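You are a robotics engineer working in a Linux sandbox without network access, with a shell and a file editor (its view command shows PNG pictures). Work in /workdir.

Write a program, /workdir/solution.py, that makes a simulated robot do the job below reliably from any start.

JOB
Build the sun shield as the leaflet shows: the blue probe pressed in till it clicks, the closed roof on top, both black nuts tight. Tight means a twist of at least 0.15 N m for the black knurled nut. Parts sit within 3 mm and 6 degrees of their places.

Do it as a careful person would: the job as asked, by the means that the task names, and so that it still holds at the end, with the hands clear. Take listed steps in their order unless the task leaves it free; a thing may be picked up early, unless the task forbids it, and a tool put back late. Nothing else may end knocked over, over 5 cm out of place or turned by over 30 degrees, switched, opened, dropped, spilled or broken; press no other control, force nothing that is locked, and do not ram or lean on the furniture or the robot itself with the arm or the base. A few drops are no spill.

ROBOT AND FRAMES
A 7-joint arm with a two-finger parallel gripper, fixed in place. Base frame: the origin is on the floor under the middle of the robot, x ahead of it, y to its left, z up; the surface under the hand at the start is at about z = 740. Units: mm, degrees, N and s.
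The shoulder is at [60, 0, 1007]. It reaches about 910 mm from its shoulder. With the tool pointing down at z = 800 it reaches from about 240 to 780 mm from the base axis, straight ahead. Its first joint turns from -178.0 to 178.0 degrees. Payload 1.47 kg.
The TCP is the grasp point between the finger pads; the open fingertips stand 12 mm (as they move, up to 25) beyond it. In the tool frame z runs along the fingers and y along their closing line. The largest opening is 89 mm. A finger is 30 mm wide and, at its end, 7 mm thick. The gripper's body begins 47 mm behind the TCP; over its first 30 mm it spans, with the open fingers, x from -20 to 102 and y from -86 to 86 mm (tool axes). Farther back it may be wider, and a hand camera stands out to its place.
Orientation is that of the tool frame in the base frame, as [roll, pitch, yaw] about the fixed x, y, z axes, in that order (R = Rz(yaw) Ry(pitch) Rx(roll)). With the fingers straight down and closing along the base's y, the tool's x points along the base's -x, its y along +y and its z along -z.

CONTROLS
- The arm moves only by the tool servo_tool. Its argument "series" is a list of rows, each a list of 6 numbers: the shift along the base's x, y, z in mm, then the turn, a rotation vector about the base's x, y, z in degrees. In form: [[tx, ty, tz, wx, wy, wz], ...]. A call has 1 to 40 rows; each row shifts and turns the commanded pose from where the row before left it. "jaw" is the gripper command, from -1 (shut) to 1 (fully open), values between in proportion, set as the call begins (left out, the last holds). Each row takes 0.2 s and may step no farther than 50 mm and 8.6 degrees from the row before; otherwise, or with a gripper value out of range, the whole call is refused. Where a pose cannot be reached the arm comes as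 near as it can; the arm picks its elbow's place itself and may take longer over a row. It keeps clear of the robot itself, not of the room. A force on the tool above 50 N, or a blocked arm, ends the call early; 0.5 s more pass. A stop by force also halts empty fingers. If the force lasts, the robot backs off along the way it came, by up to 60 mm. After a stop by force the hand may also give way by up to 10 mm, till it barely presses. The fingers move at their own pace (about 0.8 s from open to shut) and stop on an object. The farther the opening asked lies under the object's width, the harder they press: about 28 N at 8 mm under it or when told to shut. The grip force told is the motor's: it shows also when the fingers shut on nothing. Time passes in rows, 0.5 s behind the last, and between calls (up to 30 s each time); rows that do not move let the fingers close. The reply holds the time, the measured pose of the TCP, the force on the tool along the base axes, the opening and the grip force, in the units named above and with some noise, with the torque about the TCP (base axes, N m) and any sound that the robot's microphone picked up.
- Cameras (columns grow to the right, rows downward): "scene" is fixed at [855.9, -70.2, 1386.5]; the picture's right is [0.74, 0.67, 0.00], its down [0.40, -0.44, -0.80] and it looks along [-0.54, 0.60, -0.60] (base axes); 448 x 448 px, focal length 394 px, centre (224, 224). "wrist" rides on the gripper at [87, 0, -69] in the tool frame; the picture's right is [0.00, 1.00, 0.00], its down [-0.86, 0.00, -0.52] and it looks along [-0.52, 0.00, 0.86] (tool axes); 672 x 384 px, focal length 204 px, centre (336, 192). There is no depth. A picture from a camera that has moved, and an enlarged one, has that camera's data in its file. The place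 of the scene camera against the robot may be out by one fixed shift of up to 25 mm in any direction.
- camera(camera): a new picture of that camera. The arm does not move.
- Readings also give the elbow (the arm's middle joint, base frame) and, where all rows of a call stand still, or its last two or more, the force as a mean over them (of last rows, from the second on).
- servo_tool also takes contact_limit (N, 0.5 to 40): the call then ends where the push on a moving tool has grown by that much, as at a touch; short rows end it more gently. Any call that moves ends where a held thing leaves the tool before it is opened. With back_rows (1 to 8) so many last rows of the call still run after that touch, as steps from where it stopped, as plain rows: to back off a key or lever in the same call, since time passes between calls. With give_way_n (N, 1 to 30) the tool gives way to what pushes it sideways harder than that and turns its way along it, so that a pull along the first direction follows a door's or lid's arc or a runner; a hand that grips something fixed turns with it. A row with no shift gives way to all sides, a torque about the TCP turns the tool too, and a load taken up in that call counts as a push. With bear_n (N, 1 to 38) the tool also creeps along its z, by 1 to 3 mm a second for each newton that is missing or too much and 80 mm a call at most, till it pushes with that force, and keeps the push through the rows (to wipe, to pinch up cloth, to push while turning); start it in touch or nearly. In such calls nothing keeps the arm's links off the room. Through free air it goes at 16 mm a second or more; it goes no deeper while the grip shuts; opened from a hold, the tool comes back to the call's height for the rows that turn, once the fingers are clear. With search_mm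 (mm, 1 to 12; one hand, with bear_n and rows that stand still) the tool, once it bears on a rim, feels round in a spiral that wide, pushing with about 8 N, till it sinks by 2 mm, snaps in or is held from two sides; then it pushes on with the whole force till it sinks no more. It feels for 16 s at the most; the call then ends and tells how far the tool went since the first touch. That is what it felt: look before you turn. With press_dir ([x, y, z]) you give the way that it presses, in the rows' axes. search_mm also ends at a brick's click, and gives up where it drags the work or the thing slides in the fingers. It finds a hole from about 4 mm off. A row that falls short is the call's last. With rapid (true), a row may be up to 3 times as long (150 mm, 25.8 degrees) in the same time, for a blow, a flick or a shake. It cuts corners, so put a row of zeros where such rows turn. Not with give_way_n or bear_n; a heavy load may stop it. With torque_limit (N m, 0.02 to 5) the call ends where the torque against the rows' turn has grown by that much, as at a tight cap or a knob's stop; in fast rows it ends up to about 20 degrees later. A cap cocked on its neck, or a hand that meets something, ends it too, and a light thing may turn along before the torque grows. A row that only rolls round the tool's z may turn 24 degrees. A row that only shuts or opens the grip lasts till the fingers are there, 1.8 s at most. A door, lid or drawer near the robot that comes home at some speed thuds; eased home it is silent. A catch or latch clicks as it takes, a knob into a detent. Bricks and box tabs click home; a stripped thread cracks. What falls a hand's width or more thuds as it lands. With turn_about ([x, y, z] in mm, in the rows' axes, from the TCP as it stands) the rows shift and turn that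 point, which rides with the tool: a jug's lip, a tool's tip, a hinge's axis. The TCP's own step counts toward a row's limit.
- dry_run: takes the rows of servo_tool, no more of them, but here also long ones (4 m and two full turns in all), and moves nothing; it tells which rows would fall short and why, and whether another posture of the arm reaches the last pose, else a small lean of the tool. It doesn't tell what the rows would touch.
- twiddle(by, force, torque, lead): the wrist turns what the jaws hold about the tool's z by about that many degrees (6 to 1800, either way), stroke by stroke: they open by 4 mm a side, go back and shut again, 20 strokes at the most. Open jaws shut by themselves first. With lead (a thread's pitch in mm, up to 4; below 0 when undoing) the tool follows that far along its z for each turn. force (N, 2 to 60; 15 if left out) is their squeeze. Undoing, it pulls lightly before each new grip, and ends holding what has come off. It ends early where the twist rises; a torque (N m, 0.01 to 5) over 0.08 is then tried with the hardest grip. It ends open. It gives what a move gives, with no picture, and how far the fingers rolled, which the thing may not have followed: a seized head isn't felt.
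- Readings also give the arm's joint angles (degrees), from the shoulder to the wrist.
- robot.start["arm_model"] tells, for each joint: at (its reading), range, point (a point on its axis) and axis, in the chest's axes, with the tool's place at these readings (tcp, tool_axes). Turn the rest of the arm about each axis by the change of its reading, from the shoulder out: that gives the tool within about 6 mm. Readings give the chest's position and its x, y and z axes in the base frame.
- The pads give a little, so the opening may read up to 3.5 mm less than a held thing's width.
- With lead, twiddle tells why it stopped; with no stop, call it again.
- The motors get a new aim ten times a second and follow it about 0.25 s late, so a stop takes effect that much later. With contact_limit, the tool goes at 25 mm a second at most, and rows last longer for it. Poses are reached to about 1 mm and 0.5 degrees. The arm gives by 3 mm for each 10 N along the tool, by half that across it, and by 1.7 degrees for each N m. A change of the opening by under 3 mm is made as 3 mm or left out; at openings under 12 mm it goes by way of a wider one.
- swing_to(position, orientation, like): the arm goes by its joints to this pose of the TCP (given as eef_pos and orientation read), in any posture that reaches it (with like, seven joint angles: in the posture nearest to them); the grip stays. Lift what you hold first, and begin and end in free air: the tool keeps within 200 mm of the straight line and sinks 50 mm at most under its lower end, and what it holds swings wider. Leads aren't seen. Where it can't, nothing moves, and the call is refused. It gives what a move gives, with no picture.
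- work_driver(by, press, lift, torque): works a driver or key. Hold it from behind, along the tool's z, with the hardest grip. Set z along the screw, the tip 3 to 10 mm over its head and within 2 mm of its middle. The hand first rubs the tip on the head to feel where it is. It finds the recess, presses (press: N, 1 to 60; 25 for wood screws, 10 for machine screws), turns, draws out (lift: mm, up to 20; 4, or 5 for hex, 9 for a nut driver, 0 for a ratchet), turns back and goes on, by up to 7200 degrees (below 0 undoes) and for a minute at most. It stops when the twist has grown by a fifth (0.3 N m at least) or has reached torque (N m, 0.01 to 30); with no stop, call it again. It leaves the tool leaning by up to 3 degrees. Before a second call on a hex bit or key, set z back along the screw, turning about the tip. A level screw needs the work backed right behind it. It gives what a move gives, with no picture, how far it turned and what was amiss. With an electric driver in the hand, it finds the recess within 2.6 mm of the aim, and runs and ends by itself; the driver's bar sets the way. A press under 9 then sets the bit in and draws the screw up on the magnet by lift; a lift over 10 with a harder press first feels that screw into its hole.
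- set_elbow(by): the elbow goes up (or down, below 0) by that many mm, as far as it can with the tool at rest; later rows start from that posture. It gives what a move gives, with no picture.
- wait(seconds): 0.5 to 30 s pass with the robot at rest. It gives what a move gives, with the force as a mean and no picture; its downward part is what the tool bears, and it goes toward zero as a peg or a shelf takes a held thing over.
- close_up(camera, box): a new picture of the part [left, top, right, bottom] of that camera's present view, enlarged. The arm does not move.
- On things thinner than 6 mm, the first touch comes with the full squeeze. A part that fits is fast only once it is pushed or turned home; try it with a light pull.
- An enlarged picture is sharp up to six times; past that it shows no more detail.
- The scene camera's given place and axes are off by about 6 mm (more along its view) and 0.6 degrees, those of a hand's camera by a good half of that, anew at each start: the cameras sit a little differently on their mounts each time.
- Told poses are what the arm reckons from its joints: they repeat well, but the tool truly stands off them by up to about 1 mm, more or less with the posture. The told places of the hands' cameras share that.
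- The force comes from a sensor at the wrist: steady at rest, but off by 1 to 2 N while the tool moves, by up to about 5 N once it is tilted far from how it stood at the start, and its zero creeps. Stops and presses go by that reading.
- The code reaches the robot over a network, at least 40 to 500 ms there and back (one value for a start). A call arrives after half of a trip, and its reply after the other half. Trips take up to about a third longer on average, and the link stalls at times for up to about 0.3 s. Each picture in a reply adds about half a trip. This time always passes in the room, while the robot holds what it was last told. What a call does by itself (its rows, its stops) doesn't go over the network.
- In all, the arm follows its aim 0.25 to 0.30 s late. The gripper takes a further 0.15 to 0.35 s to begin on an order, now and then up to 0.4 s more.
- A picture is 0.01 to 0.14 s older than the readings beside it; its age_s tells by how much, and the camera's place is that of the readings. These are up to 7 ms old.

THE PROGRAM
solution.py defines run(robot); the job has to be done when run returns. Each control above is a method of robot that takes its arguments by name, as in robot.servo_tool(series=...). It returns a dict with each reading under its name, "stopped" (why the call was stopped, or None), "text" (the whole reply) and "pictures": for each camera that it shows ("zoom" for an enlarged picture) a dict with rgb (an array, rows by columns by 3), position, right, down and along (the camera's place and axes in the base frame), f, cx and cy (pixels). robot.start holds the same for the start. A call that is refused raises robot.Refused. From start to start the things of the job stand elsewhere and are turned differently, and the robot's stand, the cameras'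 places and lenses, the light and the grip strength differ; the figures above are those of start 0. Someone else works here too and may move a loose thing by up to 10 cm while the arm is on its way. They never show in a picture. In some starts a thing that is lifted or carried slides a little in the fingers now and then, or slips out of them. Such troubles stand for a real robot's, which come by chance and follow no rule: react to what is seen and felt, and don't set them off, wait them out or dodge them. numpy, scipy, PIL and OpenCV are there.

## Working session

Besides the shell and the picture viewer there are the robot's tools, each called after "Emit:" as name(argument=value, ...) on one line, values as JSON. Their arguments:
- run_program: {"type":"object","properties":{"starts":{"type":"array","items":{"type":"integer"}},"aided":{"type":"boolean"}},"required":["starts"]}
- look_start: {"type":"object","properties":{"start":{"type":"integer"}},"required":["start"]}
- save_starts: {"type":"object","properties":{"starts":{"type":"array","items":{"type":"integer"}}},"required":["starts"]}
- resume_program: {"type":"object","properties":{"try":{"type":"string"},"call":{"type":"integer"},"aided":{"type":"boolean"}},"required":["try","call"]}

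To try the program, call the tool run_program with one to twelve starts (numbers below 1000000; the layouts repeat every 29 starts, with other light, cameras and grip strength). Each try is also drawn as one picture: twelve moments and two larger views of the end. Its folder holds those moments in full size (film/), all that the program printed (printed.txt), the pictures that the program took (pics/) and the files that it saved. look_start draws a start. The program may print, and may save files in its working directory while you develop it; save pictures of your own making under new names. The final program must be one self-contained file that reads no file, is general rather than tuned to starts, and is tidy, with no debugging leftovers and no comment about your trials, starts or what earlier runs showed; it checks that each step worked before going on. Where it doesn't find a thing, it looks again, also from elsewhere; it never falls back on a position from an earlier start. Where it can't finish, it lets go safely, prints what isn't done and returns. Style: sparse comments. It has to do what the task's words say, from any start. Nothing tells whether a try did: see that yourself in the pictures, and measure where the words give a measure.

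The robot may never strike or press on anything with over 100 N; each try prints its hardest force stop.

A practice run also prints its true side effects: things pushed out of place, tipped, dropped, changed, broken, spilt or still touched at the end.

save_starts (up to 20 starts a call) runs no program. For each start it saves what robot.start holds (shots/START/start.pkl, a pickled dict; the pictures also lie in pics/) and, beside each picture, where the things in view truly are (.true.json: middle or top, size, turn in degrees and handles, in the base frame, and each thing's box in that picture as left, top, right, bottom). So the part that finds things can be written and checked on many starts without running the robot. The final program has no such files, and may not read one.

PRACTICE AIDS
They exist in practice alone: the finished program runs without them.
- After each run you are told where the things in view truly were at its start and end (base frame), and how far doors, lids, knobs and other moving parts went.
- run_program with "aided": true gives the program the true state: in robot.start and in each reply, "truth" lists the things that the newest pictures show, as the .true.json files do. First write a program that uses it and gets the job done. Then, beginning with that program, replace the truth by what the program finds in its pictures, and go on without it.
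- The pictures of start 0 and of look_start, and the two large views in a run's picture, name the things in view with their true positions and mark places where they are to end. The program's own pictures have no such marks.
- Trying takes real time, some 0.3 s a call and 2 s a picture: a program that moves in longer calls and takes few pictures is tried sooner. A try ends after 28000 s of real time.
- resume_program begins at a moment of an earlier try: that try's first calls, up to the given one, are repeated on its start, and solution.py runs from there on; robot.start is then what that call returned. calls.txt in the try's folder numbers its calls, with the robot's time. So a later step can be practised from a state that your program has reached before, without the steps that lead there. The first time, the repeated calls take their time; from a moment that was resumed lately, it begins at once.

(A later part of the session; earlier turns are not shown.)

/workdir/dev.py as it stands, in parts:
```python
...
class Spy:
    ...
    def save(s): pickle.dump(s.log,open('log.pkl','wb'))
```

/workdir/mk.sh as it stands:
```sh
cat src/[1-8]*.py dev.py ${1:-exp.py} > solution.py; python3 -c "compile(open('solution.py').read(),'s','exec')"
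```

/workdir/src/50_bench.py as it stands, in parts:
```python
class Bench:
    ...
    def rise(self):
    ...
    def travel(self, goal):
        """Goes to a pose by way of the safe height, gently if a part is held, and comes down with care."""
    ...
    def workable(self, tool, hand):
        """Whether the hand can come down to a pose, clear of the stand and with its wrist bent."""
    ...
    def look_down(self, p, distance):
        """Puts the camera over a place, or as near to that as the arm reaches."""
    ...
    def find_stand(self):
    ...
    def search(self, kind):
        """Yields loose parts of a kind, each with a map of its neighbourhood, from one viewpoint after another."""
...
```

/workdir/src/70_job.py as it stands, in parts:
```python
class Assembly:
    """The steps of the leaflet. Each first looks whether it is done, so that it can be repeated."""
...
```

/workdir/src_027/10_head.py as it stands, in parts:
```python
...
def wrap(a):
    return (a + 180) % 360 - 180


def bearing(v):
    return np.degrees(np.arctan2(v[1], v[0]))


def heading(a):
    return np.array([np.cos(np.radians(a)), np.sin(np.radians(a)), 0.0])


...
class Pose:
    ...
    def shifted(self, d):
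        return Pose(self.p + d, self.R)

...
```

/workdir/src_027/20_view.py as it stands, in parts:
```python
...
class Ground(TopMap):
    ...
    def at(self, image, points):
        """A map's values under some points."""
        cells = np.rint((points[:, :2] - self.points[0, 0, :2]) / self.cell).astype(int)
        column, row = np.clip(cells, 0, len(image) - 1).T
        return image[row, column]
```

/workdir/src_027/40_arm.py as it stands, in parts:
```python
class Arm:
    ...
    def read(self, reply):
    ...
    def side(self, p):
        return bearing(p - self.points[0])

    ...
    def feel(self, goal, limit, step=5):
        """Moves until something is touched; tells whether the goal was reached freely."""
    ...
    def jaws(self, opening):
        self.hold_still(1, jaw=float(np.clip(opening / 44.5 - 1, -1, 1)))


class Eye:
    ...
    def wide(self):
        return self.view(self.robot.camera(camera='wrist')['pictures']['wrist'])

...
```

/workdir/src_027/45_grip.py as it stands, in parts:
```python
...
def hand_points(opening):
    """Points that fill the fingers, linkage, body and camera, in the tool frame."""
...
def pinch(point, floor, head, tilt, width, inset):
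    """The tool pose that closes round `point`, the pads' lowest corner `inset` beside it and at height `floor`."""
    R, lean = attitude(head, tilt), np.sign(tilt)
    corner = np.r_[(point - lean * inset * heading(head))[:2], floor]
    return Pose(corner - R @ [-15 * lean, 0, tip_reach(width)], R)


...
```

Emit:
run_program(starts=[95,96,97,98,116,117,118,119], aided=true)

```text
start 95: the program ran to its end; ended at 601 s after 376 calls; force stops 0; side effects: none; picture: runs/029_start95/film.png
truly, at the start (base frame, mm): white louvre ring middle [283.0, 480.0, 749.0], turned -78.0 degrees; white louvre ring middle [584.0, 545.0, 749.0], turned 169.0 degrees; white louvre ring middle [331.0, 658.0, 749.0], turned 89.0 degrees; white shield roof middle [541.0, 407.0, 749.0], turned 157.0 degrees; blue air probe middle [644.0, 403.0, 747.0], turned -71.0 degrees; black knurled nut middle [552.0, 633.0, 747.0], turned -87.0 degrees; black knurled nut middle [561.0, 302.0, 747.0], turned 7.0 degrees; wooden probe holder middle [468.0, 331.0, 747.0], turned -45.0 degrees; shield stand middle [454.0, 494.0, 805.0], turned -45.0 degrees
truly, at the end (base frame, mm): white louvre ring middle [369.0, 477.0, 749.0], turned -87.0 degrees; white louvre ring middle [233.0, 595.0, 749.0], turned 170.0 degrees; white louvre ring middle [331.0, 658.0, 749.0], turned 89.0 degrees; white shield roof middle [541.0, 407.0, 749.0], turned 157.0 degrees; blue air probe middle [453.0, 493.0, 811.0], turned 149.0 degrees; black knurled nut middle [552.0, 633.0, 747.0], turned -87.0 degrees; black knurled nut middle [561.0, 302.0, 747.0], turned 7.0 degrees; shield stand middle [454.0, 494.0, 805.0], turned -45.0 degrees; wooden probe holder middle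 [468.0, 331.0, 747.0], turned -45.0 degrees; scrap tray middle [364.0, 824.0, 754.0], turned -45.0 degrees; shield leaflet middle [688.0, 747.0, 873.0], turned -41.0 degrees
Trouble with the probe: the probe has moved.
DROP the probe rel stand [ 15.  10. 239.] -> [([94.0, 93.0, 7.0], 90)]
Trouble with the probe: test drop.
DROP the probe rel stand [  7. -28. 228.] -> [([-4.0, -153.0, 7.0], 90)]
Trouble with the probe: test drop.
DROP the first ring rel stand [-50. -59. 181.] -> [([-64.0, -83.0, 8.0], 0), ([-227.0, -84.0, 8.0], 0), ([-202.0, 30.0, 8.0], 0)]
Trouble with the first ring: test drop.
Trouble with the first ring: it slipped out of the fingers.
Trouble with the first ring: the fingers missed the ring.
Trouble with the first ring: it slipped out of the fingers.
Trouble with the first ring: the fingers missed the ring.
Trouble with the first ring: it slipped out of the fingers.
Trouble with the first ring: the fingers missed the ring.
Trouble with the first ring: it slipped out of the fingers.
Stopped, as too many attempts failed. Not done: the first ring, the second ring, the third ring, the roof, the first nut, the second nut.

start 96: the program ran to its end; ended at 228 s after 144 calls; force stops 0; side effects: none; picture: runs/029_start96/film.png
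truly, at the start (base frame, mm): white louvre ring middle [193.0, 586.0, 749.0], turned 62.0 degrees; white louvre ring middle [348.0, 640.0, 749.0], turned 42.0 degrees; white louvre ring middle [529.0, 475.0, 749.0], turned 29.0 degrees; white shield roof middle [308.0, 373.0, 749.0], turned 84.0 degrees; blue air probe middle [463.0, 573.0, 747.0], turned 3.0 degrees; black knurled nut middle [444.0, 306.0, 747.0], turned -36.0 degrees; black knurled nut middle [489.0, 393.0, 747.0], turned -43.0 degrees; wooden probe holder middle [397.0, 331.0, 747.0], turned -45.0 degrees
truly, at the end (base frame, mm): white louvre ring middle [193.0, 586.0, 749.0], turned 62.0 degrees; white louvre ring middle [348.0, 641.0, 749.0], turned 43.0 degrees; white louvre ring middle [529.0, 475.0, 749.0], turned 29.0 degrees; white shield roof middle [308.0, 373.0, 749.0], turned 84.0 degrees; blue air probe middle [353.0, 501.0, 794.0], turned -153.0 degrees; black knurled nut middle [444.0, 306.0, 747.0], turned -36.0 degrees; black knurled nut middle [489.0, 393.0, 747.0], turned -43.0 degrees
DROP the probe rel stand [-66. -11. 205.] -> [([-70.0, 222.0, 7.0], 90)]
Trouble with the probe: test drop.
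DROP the probe rel stand [-39. -22. 214.] -> [([-26.0, -18.0, 53.0], 90)]
Trouble with the probe: test drop.
Stopped, as no loose probe was found. Not done: the probe, the first ring, the second ring, the third ring, the roof, the first nut, the second nut.

start 97: the program ran to its end; ended at 111 s after 88 calls; force stops 0; side effects: none; picture: runs/029_start97/film.png
truly, at the start (base frame, mm): white louvre ring middle [203.0, 457.0, 749.0], turned 141.0 degrees; white louvre ring middle [244.0, 309.0, 749.0], turned 92.0 degrees; white louvre ring middle [340.0, 551.0, 749.0], turned -131.0 degrees; white shield roof middle [449.0, 480.0, 749.0], turned 126.0 degrees; blue air probe middle [447.0, 260.0, 747.0], turned 140.0 degrees; black knurled nut middle [509.0, 318.0, 747.0], turned -101.0 degrees; black knurled nut middle [460.0, 338.0, 747.0], turned 143.0 degrees; wooden probe holder middle [362.0, 225.0, 747.0], turned -45.0 degrees; shield stand middle [348.0, 387.0, 805.0], turned -45.0 degrees
truly, at the end (base frame, mm): white louvre ring middle [203.0, 457.0, 749.0], turned 141.0 degrees; white louvre ring middle [244.0, 309.0, 749.0], turned 92.0 degrees; white louvre ring middle [340.0, 551.0, 749.0], turned -131.0 degrees; white shield roof middle [449.0, 480.0, 749.0], turned 126.0 degrees; blue air probe middle [374.0, 299.0, 763.0], turned 172.0 degrees; black knurled nut middle [509.0, 318.0, 747.0], turned -101.0 degrees; black knurled nut middle [460.0, 338.0, 747.0], turned 143.0 degrees; wooden probe holder middle [362.0, 225.0, 747.0], turned -45.0 degrees; shield stand middle [348.0, 387.0, 805.0], turned -45.0 degrees
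Trouble with the probe: the probe has moved.
DROP the probe rel stand [ 82. -47. 211.] -> [([81.0, -44.0, 22.0], 0)]
Trouble with the probe: test drop.
Stopped, as no loose probe was found. Not done: the probe, the first ring, the second ring, the third ring, the roof, the first nut, the second nut.

start 98: the program ran to its end; ended at 195 s after 152 calls; force stops 0; side effects: none; picture: runs/029_start98/film.png
truly, at the start (base frame, mm): white louvre ring middle [290.0, 303.0, 749.0], turned 135.0 degrees; white louvre ring middle [268.0, 583.0, 749.0], turned 54.0 degrees; white louvre ring middle [208.0, 409.0, 749.0], turned 16.0 degrees; white shield roof middle [568.0, 335.0, 749.0], turned -11.0 degrees; blue air probe middle [351.0, 324.0, 747.0], turned 147.0 degrees; black knurled nut middle [489.0, 170.0, 747.0], turned 172.0 degrees; black knurled nut middle [310.0, 461.0, 747.0], turned -66.0 degrees
truly, at the end (base frame, mm): white louvre ring middle [290.0, 303.0, 749.0], turned 135.0 degrees; white louvre ring middle [268.0, 583.0, 749.0], turned 54.0 degrees; white louvre ring middle [208.0, 409.0, 749.0], turned 16.0 degrees; white shield roof middle [568.0, 335.0, 749.0], turned -11.0 degrees; blue air probe middle [374.0, 336.0, 748.0], turned -143.0 degrees; black knurled nut middle [489.0, 170.0, 747.0], turned 172.0 degrees; black knurled nut middle [310.0, 461.0, 747.0], turned -66.0 degrees; wooden probe holder middle [433.0, 225.0, 747.0], turned -45.0 degrees; shield stand middle [419.0, 387.0, 805.0], turned -45.0 degrees
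DROP the probe rel stand [ -5. -56. 202.] -> [([5.0, -68.0, 7.0], 90)]
Trouble with the probe: test drop.
Trouble with the probe: the probe lies out of reach.
Trouble with the probe: the probe lies out of reach.
Trouble with the probe: the probe lies out of reach.
Trouble with the probe: the probe lies out of reach.
Trouble with the probe: the probe lies out of reach.
Trouble with the probe: the probe lies out of reach.
Trouble with the probe: the probe lies out of reach.
Stopped, as too many attempts failed. Not done: the probe, the first ring, the second ring, the third ring, the roof, the first nut, the second nut.

start 116: the program ran to its end; ended at 194 s after 107 calls; force stops 0; side effects: sh probe on the floor; picture: runs/029_start116/film.png
truly, at the start (base frame, mm): white louvre ring middle [195.0, 510.0, 749.0], turned 85.0 degrees; white louvre ring middle [402.0, 599.0, 749.0], turned 79.0 degrees; white louvre ring middle [517.0, 552.0, 749.0], turned -158.0 degrees; white shield roof middle [622.0, 389.0, 749.0], turned -67.0 degrees; blue air probe middle [417.0, 307.0, 747.0], turned 98.0 degrees; black knurled nut middle [255.0, 412.0, 747.0], turned -58.0 degrees; black knurled nut middle [504.0, 341.0, 747.0], turned 129.0 degrees
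truly, at the end (base frame, mm): white louvre ring middle [195.0, 510.0, 749.0], turned 85.0 degrees; white louvre ring middle [402.0, 599.0, 749.0], turned 79.0 degrees; white louvre ring middle [517.0, 552.0, 749.0], turned -158.0 degrees; white shield roof middle [622.0, 389.0, 749.0], turned -67.0 degrees; black knurled nut middle [255.0, 412.0, 747.0], turned -58.0 degrees; black knurled nut middle [504.0, 341.0, 747.0], turned 129.0 degrees; black clamp knob middle [247.0, 870.0, 849.0], turned -45.0 degrees; orange battery cover middle [247.0, 870.0, 829.0], turned -45.0 degrees; green cell middle [247.0, 846.0, 790.0], turned -45.0 degrees
Trouble with the probe: the probe has moved.
DROP the probe rel stand [-17. -13. 231.] -> [([-583.0, 143.0, -734.0], 90)]
Trouble with the probe: test drop.
Stopped, as no loose probe was found. Not done: the probe, the first ring, the second ring, the third ring, the roof, the first nut, the second nut.

start 117: the program ran to its end; ended at 162 s after 117 calls; force stops 0; side effects: none; picture: runs/029_start117/film.png
truly, at the start (base frame, mm): white louvre ring middle [211.0, 359.0, 749.0], turned -71.0 degrees; white louvre ring middle [292.0, 587.0, 749.0], turned -5.0 degrees; white louvre ring middle [453.0, 534.0, 749.0], turned -106.0 degrees; white shield roof middle [480.0, 380.0, 749.0], turned -175.0 degrees; blue air probe middle [386.0, 338.0, 747.0], turned 167.0 degrees; black knurled nut middle [380.0, 238.0, 747.0], turned 150.0 degrees; black knurled nut middle [440.0, 295.0, 747.0], turned -71.0 degrees; shield stand middle [313.0, 423.0, 805.0], turned -45.0 degrees; wooden probe holder middle [327.0, 260.0, 747.0], turned -45.0 degrees
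truly, at the end (base frame, mm): white louvre ring middle [209.0, 360.0, 749.0], turned -72.0 degrees; white louvre ring middle [292.0, 587.0, 749.0], turned -5.0 degrees; white louvre ring middle [455.0, 540.0, 749.0], turned -106.0 degrees; white shield roof middle [480.0, 380.0, 749.0], turned -175.0 degrees; blue air probe middle [210.0, 360.0, 752.0], turned 12.0 degrees; black knurled nut middle [380.0, 238.0, 747.0], turned 150.0 degrees; black knurled nut middle [440.0, 295.0, 747.0], turned -71.0 degrees
DROP the probe rel stand [ 73. 114. 199.] -> [([122.0, -39.0, 7.0], 90)]
Trouble with the probe: test drop.
DROP the probe rel stand [ 17.  -4. 238.] -> [([-28.0, -117.0, 11.0], 107)]
Trouble with the probe: test drop.
Stopped, as no loose probe was found. Not done: the probe, the first ring, the second ring, the third ring, the roof, the first nut, the second nut.

start 118: the program ran to its end; ended at 392 s after 273 calls; force stops 0; side effects: none; picture: runs/029_start118/film.png
truly, at the start (base frame, mm): white louvre ring middle [140.0, 420.0, 749.0], turned 149.0 degrees; white louvre ring middle [180.0, 601.0, 749.0], turned 70.0 degrees; white louvre ring middle [450.0, 487.0, 749.0], turned 133.0 degrees; white shield roof middle [214.0, 306.0, 749.0], turned 105.0 degrees; blue air probe middle [458.0, 304.0, 747.0], turned 105.0 degrees; black knurled nut middle [224.0, 503.0, 747.0], turned -131.0 degrees; black knurled nut middle [397.0, 223.0, 747.0], turned -155.0 degrees; wooden probe holder middle [327.0, 260.0, 747.0], turned -45.0 degrees; shield stand middle [313.0, 423.0, 805.0], turned -45.0 degrees
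truly, at the end (base frame, mm): white louvre ring middle [336.0, 516.0, 758.0], turned -110.0 degrees; white louvre ring middle [312.0, 423.0, 795.0], turned 135.0 degrees; white louvre ring middle [453.0, 460.0, 749.0], turned 2.0 degrees; white shield roof middle [214.0, 306.0, 749.0], turned 105.0 degrees; blue air probe middle [313.0, 423.0, 811.0], turned -60.0 degrees; black knurled nut middle [224.0, 503.0, 747.0], turned -131.0 degrees; black knurled nut middle [397.0, 223.0, 747.0], turned -155.0 degrees
DROP the probe rel stand [103.  10. 204.] -> [([219.0, 163.0, 7.0], 90)]
Trouble with the probe: test drop.
DROP the probe rel stand [129.  99. 203.] -> [([61.0, 178.0, 7.0], 90)]
Trouble with the probe: test drop.
DROP the first ring rel stand [ 17.  44. 181.] -> [([-120.0, -124.0, 8.0], 0), ([-220.0, 32.0, 8.0], 0), ([73.0, 126.0, 8.0], 180)]
Trouble with the first ring: test drop.
DROP the first ring rel stand [-24. -23. 181.] -> [([-49.0, 82.0, 17.0], 11), ([-220.0, 32.0, 8.0], 0), ([73.0, 125.0, 8.0], 180)]
Trouble with the first ring: test drop.
Stopped, as no loose ring was found. Not done: the second ring, the third ring, the roof, the first nut, the second nut.

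start 119: the program ran to its end; ended at 106 s after 73 calls; force stops 0; side effects: none; picture: runs/029_start119/film.png
truly, at the start (base frame, mm): white louvre ring middle [265.0, 482.0, 749.0], turned -65.0 degrees; white louvre ring middle [357.0, 550.0, 749.0], turned -41.0 degrees; white louvre ring middle [453.0, 593.0, 749.0], turned 117.0 degrees; white shield roof middle [634.0, 423.0, 749.0], turned -164.0 degrees; blue air probe middle [428.0, 283.0, 747.0], turned 40.0 degrees; black knurled nut middle [387.0, 356.0, 747.0], turned -77.0 degrees; black knurled nut middle [586.0, 538.0, 747.0], turned 85.0 degrees; shield stand middle [454.0, 423.0, 805.0], turned -45.0 degrees
truly, at the end (base frame, mm): white louvre ring middle [265.0, 482.0, 749.0], turned -65.0 degrees; white louvre ring middle [357.0, 550.0, 749.0], turned -41.0 degrees; white louvre ring middle [453.0, 593.0, 749.0], turned 117.0 degrees; white shield roof middle [634.0, 423.0, 749.0], turned -164.0 degrees; blue air probe middle [448.0, 374.0, 780.0], turned -130.0 degrees; black knurled nut middle [387.0, 356.0, 747.0], turned -77.0 degrees; black knurled nut middle [586.0, 538.0, 747.0], turned 85.0 degrees; wooden probe holder middle [466.0, 263.0, 747.0], turned -45.0 degrees; shield stand middle [454.0, 423.0, 805.0], turned -45.0 degrees
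DROP the probe rel stand [ 30. -43. 215.] -> [([30.0, -39.0, 40.0], 0)]
Trouble with the probe: test drop.
Stopped, as no loose probe was found. Not done: the probe, the first ring, the second ring, the third ring, the roof, the first nut, the second nut.
```

```bash
cd /workdir && grep -v "swing\|look_down\|view_stand" runs/029_start95/trace.txt | awk 'f||/first ring/||$1+0>175{f=1;print}' | grep -n "" | sed -n '/ grip ring 12/,+22p' | head -70 | cut -c1-250; grep " grip " runs/029_start95/trace.txt runs/029_start98/trace.txt
```

```text
147:410.0 grip ring 12 False 60 60.3 47.60068168106295
148:246 412.3 servo hold_still<jaws<pick {'jaw': -0.53} [313.4, 426.8, 945.7] [-180.0, -15.8, 59.3] F [0.28, 0.53, 0.13] [-0.07, 0.05, 0.0] w 21.1 0.1 [ 56  -4   4 130   0  38   0] 
149:248 419.9 servo feel<travel<pick {'contact_limit': 6} [347.3, 510.1, 825.9] [-180.0, -0.2, 47.5] F [0.1, 0.6, 0.4] [-0.07, 0.01, 0.01] w 21.1 0.0 [59 31  2 99 -1 50 14] 
150:249    pic 83 close<locate<pick
151:419.9 locate ring [348.55 480.35 741.39] [ 0.1 -0.3  0. ] 0.80625
152:250 422.2 servo feel<pick<fetch {'contact_limit': 5} [347.4, 510.6, 800.7] [-180.0, -0.1, 47.5] F [0.1, 0.5, 0.3] [-0.06, 0.01, 0.01] w 21.1 0.1 [59 33  2 99 -2 47 14] 
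153:251    pic 84 close<locate<pick
154:422.2 locate ring [348.57 480.21 741.39] [ 0.02 -0.14  0.  ] 0.825
155:252 424.3 servo feel<pick<fetch {'contact_limit': 5} [347.5, 510.7, 781.3] [-180.0, -0.2, 47.5] F [0.3, 0.3, 0.2] [-0.04, 0.04, 0.01] w 21.1 0.1 [ 59  35   2 100  -2  45  14] 
156:253    pic 85 close<locate<pick
157:424.3 locate ring [348.65 480.22 741.39] [0.08 0.01 0.  ] 0.73125
158:254 425.9 servo hold_still<jaws<pick {'jaw': -1.0} [347.5, 510.8, 782.3] [-180.0, -0.2, 47.5] F [0.09, 0.26, 1.55] [-0.09, -0.01, 0.01] w 0.0 21.6 [ 59  35   2 100  -2  45  14] ['stopped in row 1: the held thing left the tool; the commanded pose 
159:255 427.4 servo hold_still<jaws<release {'jaw': -0.53} [347.5, 510.7, 783.1] [-180.0, -0.2, 47.5] F [-0.07, 0.64, 1.84] [-0.07, 0.0, 0.01] w 20.9 0.1 [ 59  35   2 100  -2  45  14] 
160:256 429.5 servo go<rise<travel  [347.5, 510.6, 946.3] [-179.9, -0.2, 47.6] F [0.4, 0.3, 0.0] [-0.05, 0.06, 0.0] w 20.9 0.0 [58 23  3 90 -1 67 14] 
161:432.5 track [-0.01 -0.44  0.  ] 1.0
162:432.5 seated? ring [-2.17 -1.96 -9.73] [ 0.09  0.33 -1.76] 0.15625
163:434.0 track [-0.01  0.08  0.  ] 1.0
164:434.0    top -0.005435458514085667 0.9342105263157895
165:262    pic 88 wide<search<fetch
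166:264    pic 89 close<locate<search
167:439.7 locate ring [355.13 477.36 741.39] [ 0.44 -0.57  0.  ] 1.0
168:265    pic 90 wide<search<fetch
169:439.7 grip ring 12 False 60 60.7 91.48553844752401
191:467.3 grip ring 12 False 60 60.3 46.134446746590456
192:286 468.8 servo hold_still<jaws<pick {'jaw': -0.53} [325.7, 426.1, 946.4] [179.8, -15.8, 57.5] F [0.31, 0.4, 0.09] [-0.05, 0.05, 0.0] w 20.9 0.0 [ 57  -2   2 129   0  38   1] 
193:288 476.3 servo feel<travel<pick {'contact_limit': 6} [363.0, 508.2, 825.6] [179.9, -0.1, 46.1] F [0.2, 0.5, 0.2] [-0.07, 0.03, 0.01] w 20.9 0.2 [57 32  2 97 -2 51 14] 
194:289    pic 99 close<locate<pick
195:476.3 locate ring [363.43 478.22 741.39] [-0.08 -0.1   0.  ] 0.8
196:290 478.7 servo feel<pick<fetch {'contact_limit': 5} [362.9, 508.3, 800.3] [179.9, -0.1, 46.1] F [0.3, 0.5, 0.1] [-0.06, 0.03, 0.01] w 20.9 0.0 [57 34  2 98 -2 48 14] 
197:291    pic 100 close<locate<pick
198:478.7 locate ring [363.57 478.   741.39] [ 0.14 -0.22  0.  ] 0.71875
199:292 480.6 servo feel<pick<fetch {'contact_limit': 5} [363.0, 508.6, 780.8] [179.9, -0.2, 46.1] F [0.2, 0.5, 0.1] [-0.08, 0.04, 0.01] w 20.9 0.1 [57 36  2 98 -2 46 14] 
200:293    pic 101 close<locate<pick
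201:480.6 locate ring [363.43 477.97 741.39] [-0.01 -0.25  0.  ] 0.6375
202:294 482.3 servo hold_still<jaws<pick {'jaw': -1.0} [363.2, 509.1, 782.5] [-180.0, -0.3, 46.1] F [0.08, 0.5, 1.34] [-0.07, 0.03, 0.01] w 0.0 21.6 [57 36  2 98 -2 46 14] ['stopped in row 1: the held thing left the tool; the commanded pose is now th
203:295 483.8 servo hold_still<jaws<release {'jaw': -0.53} [363.4, 508.7, 783.3] [179.9, -0.2, 46.0] F [0.46, 0.51, 1.63] [-0.07, 0.02, 0.0] w 20.9 0.0 [57 36  2 98 -2 46 14] 
204:296 486.0 servo go<rise<travel  [363.1, 509.5, 946.5] [-180.0, -0.1, 46.1] F [0.3, 0.4, 0.2] [-0.06, 0.05, 0.0] w 20.9 0.1 [56 25  4 88 -2 68 14] 
205:489.0 track [-0.23 -0.25  0.  ] 1.0
206:489.0 seated? ring [-2.78  1.95 -7.27] [ 0.22 -0.07  2.53] 0.2
207:490.6 track [0.01 0.09 0.  ] 1.0
208:490.6    top -0.002948912393037517 0.9342105263157895
209:302    pic 104 wide<search<fetch
210:304    pic 105 close<locate<search
211:496.0 locate ring [359.56 485.15 741.39] [ 0.77 -0.9   0.  ] 1.0
212:305    pic 106 wide<search<fetch
213:496.0 grip ring 12 False 60 60.3 46.84730815703092
235:524.4 grip ring 12 False 60 60.8 91.91379320216855
236:326 525.8 servo hold_still<jaws<pick {'jaw': -0.53} [327.8, 426.2, 946.2] [-179.8, -16.2, 57.5] F [0.48, 0.46, 0.29] [-0.09, 0.11, 0.02] w 20.9 0.0 [ 56  -2   2 129   0  38   0] 
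237:328 533.1 servo feel<travel<pick {'contact_limit': 6} [367.4, 449.8, 826.4] [-180.0, 0.1, 91.9] F [0.5, 0.4, 0.2] [-0.05, 0.08, 0.01] w 20.9 0.1 [ 55  24   0 109   0  46 -36] 
238:329    pic 115 close<locate<pick
239:533.1 locate ring [366.52 479.72 741.39] [ 0.24 -0.07  0.  ] 0.98125
240:330 535.5 servo feel<pick<fetch {'contact_limit': 5} [367.6, 450.0, 800.7] [-180.0, 0.1, 91.9] F [0.2, 0.7, 0.1] [-0.1, 0.06, 0.01] w 20.9 0.0 [ 55  27   1 110   0  43 -36] 
241:331    pic 116 close<locate<pick
242:535.5 locate ring [366.68 479.85 741.39] [0.16 0.13 0.  ] 0.9625
243:332 537.6 servo feel<pick<fetch {'contact_limit': 5} [367.4, 449.6, 780.5] [-179.9, 0.1, 91.9] F [0.5, 0.6, 0.3] [-0.1, 0.08, 0.02] w 20.9 0.1 [ 55  29   1 110  -1  41 -36] 
244:333    pic 117 close<locate<pick
245:537.6 locate ring [366.63 479.5  741.39] [-0.05 -0.35  0.  ] 0.9375
246:334 539.4 servo hold_still<jaws<pick {'jaw': -1.0} [367.4, 449.8, 782.5] [-180.0, 0.1, 91.9] F [0.23, 0.43, 1.43] [-0.02, 0.07, 0.0] w 0.0 21.9 [ 55  29   1 110  -1  41 -36] ['stopped in row 1: the held thing left the tool; the commanded pose is 
247:335 540.9 servo hold_still<jaws<release {'jaw': -0.53} [367.4, 449.7, 782.4] [-180.0, 0.1, 91.9] F [0.25, 0.43, 1.16] [-0.06, 0.07, 0.01] w 20.9 0.1 [ 55  29   1 110  -1  41 -36] 
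248:336 543.0 servo go<rise<travel  [367.6, 449.9, 946.0] [-180.0, 0.0, 92.0] F [0.5, 0.5, -0.1] [-0.08, 0.08, 0.0] w 20.9 0.1 [ 54  15   2 101  -1  64 -36] 
249:545.0 track [ 0.02 -0.21  0.  ] 0.95
250:545.0 seated? ring [-2.88  3.   -7.83] [-0.08 -0.14  0.  ] 0.30625
251:546.7 track [0.1  0.03 0.  ] 0.95
252:546.7    top 0.009156059555010643 0.9210526315789473
253:342    pic 120 wide<search<fetch
254:344    pic 121 close<locate<search
255:552.2 locate ring [367.99 480.46 741.39] [ 1.09 -1.48  0.  ] 0.96875
256:345    pic 122 wide<search<fetch
257:552.2 grip ring 12 False 60 61.8 139.46526667499222
279:581.6 grip ring 12 False 60 61.1 94.68780410809454
runs/029_start95/trace.txt:37.8 grip probe 15 True 0 8.4 -71.07142090792395
runs/029_start95/trace.txt:65.5 grip probe 15 True 0 4.3 -68.34455017826576
runs/029_start95/trace.txt:108.6 grip probe 47 False 67 94.5 123.97581594308417
runs/029_start95/trace.txt:157.2 grip probe 15 True 0 3.1 168.93152666654714
runs/029_start95/trace.txt:200.4 grip probe 15 False 20 21.9 45.16613383903309
runs/029_start95/trace.txt:240.7 grip probe 15 True 0 6.4 -89.99453311371782
runs/029_start95/trace.txt:323.1 grip ring 56 False 42.0 43.3 -10.010948691810132
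runs/029_start95/trace.txt:372.8 grip ring 56 True 0 2.6 102.16734393153791
runs/029_start95/trace.txt:410.0 grip ring 12 False 60 60.3 47.60068168106295
runs/029_start95/trace.txt:439.7 grip ring 12 False 60 60.7 91.48553844752401
runs/029_start95/trace.txt:467.3 grip ring 12 False 60 60.3 46.134446746590456
runs/029_start95/trace.txt:496.0 grip ring 12 False 60 60.3 46.84730815703092
runs/029_start95/trace.txt:524.4 grip ring 12 False 60 60.8 91.91379320216855
runs/029_start95/trace.txt:552.2 grip ring 12 False 60 61.8 139.46526667499222
runs/029_start95/trace.txt:581.6 grip ring 12 False 60 61.1 94.68780410809454
runs/029_start98/trace.txt:40.6 grip probe 15 True 0 3.5 146.7677900153238
```

```bash
cd /workdir && cat > exp_drag.py <<'E'
def run(robot):
    spy=Spy(robot); job=Assembly(spy); spy.job=job
    b,arm=job.bench,job.arm
    try:
        b.find_stand()
        for kind,tilt,bear,along in (('ring',0,5,1),('roof',22,5,1),('roof',0,3,0),('nut',0,4,1),('nut',22,4,1),('probe',0,4,1),('probe',0,4,0),('probe',22,4,1)):
            part,ground=next(b.search(kind))
            key={'probe':'air probe'}.get(kind,kind)
            def truth(): return min(([*x['centre'],x['yaw'],x['tilt']] for x in spy.truth if key in x['name']),key=lambda c:np.linalg.norm(np.array(c[:2])-part.pose.p[:2]))
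            before=truth()
            top={'ring':14,'roof':14,'nut':14,'probe':15}[kind]
            hand=hand_points(0)
            axis=bearing(part.pose.R[:,2]) if kind=='probe' else part.pose.yaw
            heads=sorted([axis+90,axis-90] if kind in('ring','roof') else [axis,axis+180],key=lambda h:abs(wrap(h-arm.side(part.pose.p))))
            tool=next((t for t in (pinch(part.pose.p,b.level+top,h,tilt,0,0) for h in heads) if b.workable(t,hand)),None)
            if tool is None: print(kind,'not workable'); continue
            dirs=[heading(axis+a) for a in ((0,180) if along else (90,270))]
            d=max(dirs,key=lambda d: ground.at(ground.room,(part.pose.p+60*d)[None])[0])
            arm.jaws(0); b.travel(tool.shifted(25*Z)); arm.feel(tool.shifted(-8*Z),3,3)
            z=arm.tool.p[2]-tool.p[2]
            r=arm.read(spy.servo_tool(series=[[0.0]*6]*4+[[*(2*d).tolist(),0,0,0]]*20,bear_n=bear,press_dir=[0,0,-1]))
            f=arm.force; arm.aim=arm.tool
            b.rise(); b.look_down(part.pose.p,300); b.eye.wide()
            after=truth()
            print(kind,tilt,bear,along,'touch',round(z,1),'F',f,'asked',40*d,'moved',np.array(after)-before,r['stopped'])
    finally: spy.save()
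E
sh mk.sh exp_drag.py
```

```text
(no output)
```

Emit:
run_program(starts=[95,97], aided=true)

```text
start 95: the program ran to its end; ended at 186 s after 108 calls; force stops 0; side effects: none; picture: runs/030_start95/film.png
truly, at the start (base frame, mm): white louvre ring middle [283.0, 480.0, 749.0], turned -78.0 degrees; white louvre ring middle [584.0, 545.0, 749.0], turned 169.0 degrees; white louvre ring middle [331.0, 658.0, 749.0], turned 89.0 degrees; white shield roof middle [541.0, 407.0, 749.0], turned 157.0 degrees; blue air probe middle [644.0, 403.0, 747.0], turned -71.0 degrees; black knurled nut middle [552.0, 633.0, 747.0], turned -87.0 degrees; black knurled nut middle [561.0, 302.0, 747.0], turned 7.0 degrees; wooden probe holder middle [468.0, 331.0, 747.0], turned -45.0 degrees; shield stand middle [454.0, 494.0, 805.0], turned -45.0 degrees
truly, at the end (base frame, mm): white louvre ring middle [283.0, 480.0, 749.0], turned -78.0 degrees; white louvre ring middle [584.0, 545.0, 749.0], turned 169.0 degrees; white louvre ring middle [331.0, 658.0, 749.0], turned 89.0 degrees; white shield roof middle [587.0, 422.0, 749.0], turned 156.0 degrees; blue air probe middle [650.0, 416.0, 748.0], turned 17.0 degrees; black knurled nut middle [552.0, 633.0, 747.0], turned -87.0 degrees; black knurled nut middle [561.0, 302.0, 747.0], turned 7.0 degrees; wooden probe holder middle [468.0, 331.0, 747.0], turned -45.0 degrees; shield stand middle [454.0, 494.0, 805.0], turned -45.0 degrees; shield leaflet middle [688.0, 747.0, 873.0], turned -41.0 degrees
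ring not workable
roof 22 5 1 touch -1.1 F [-1.5  0.6  5.4] asked [ 36.77 -15.74   0.  ] moved [ 33. -12.   0.  -1.   0.] None
roof 0 3 0 touch -1.2 F [-0.1 -0.9  2.7] asked [15.95 36.68  0.  ] moved [13. 27.  0.  0.  0.] None
nut not workable
nut not workable
probe 0 4 1 touch -1.7 F [ 0.9 -0.7  2.6] asked [-12.95  37.85   0.  ] moved [-1.  5.  0. -2.  0.] None
probe 0 4 0 touch -1.5 F [0.2 0.9 3.1] asked [38.13 12.09  0.  ] moved [ 4.  1. -1.  0.  0.] None
probe 22 4 1 touch -1.5 F [ 0.4 -2.3  3.8] asked [-12.06  38.14   0.  ] moved [-2.  5.  1.  0.  0.] None

start 97: the program ran to its end; ended at 219 s after 122 calls; force stops 0; side effects: none; picture: runs/030_start97/film.png
truly, at the start (base frame, mm): white louvre ring middle [203.0, 457.0, 749.0], turned 141.0 degrees; white louvre ring middle [244.0, 309.0, 749.0], turned 92.0 degrees; white louvre ring middle [340.0, 551.0, 749.0], turned -131.0 degrees; white shield roof middle [449.0, 480.0, 749.0], turned 126.0 degrees; blue air probe middle [447.0, 260.0, 747.0], turned 140.0 degrees; black knurled nut middle [509.0, 318.0, 747.0], turned -101.0 degrees; black knurled nut middle [460.0, 338.0, 747.0], turned 143.0 degrees; wooden probe holder middle [362.0, 225.0, 747.0], turned -45.0 degrees; shield stand middle [348.0, 387.0, 805.0], turned -45.0 degrees
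truly, at the end (base frame, mm): white louvre ring middle [203.0, 457.0, 749.0], turned 141.0 degrees; white louvre ring middle [242.0, 347.0, 749.0], turned 92.0 degrees; white louvre ring middle [340.0, 551.0, 749.0], turned -131.0 degrees; white shield roof middle [493.0, 474.0, 749.0], turned 126.0 degrees; blue air probe middle [442.0, 256.0, 747.0], turned -131.0 degrees; black knurled nut middle [509.0, 318.0, 747.0], turned -101.0 degrees; black knurled nut middle [421.0, 338.0, 747.0], turned 143.0 degrees; wooden probe holder middle [362.0, 225.0, 747.0], turned -45.0 degrees; shield stand middle [348.0, 387.0, 805.0], turned -45.0 degrees
ring 0 5 1 touch -8.1 F [ 0.2 -2.1  3.4] asked [-1.69 39.96  0.  ] moved [-2. 38.  0.  0.  0.] None
roof 22 5 1 touch -0.1 F [-1.7  1.2  5.5] asked [ 23.69 -32.23   0.  ] moved [ 20. -25.   0.   0.   0.] None
roof 0 3 0 touch 0.1 F [-0.9 -0.8  2.5] asked [32.25 23.67  0.  ] moved [24. 19.  0.  0.  0.] None
nut 0 4 1 touch -0.3 F [1.8 0.  4. ] asked [-40.   0.   0.] moved [-39.   0.   0.   0.   0.] None
nut not workable
probe 0 4 1 touch -0.6 F [-0.5 -0.9  4.9] asked [-30.83  25.48   0.  ] moved [  2.   1.   0. -90.   0.] None
probe 0 4 0 touch -0.5 F [1.  2.1 3.8] asked [-25.69 -30.66   0.  ] moved [  -5.   -6.    0. -180.    0.] None
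probe 22 4 1 touch -0.7 F [ 0.3 -0.1  1.1] asked [-30.59  25.77   0.  ] moved [-2.  1.  0. -1.  0.] None
```

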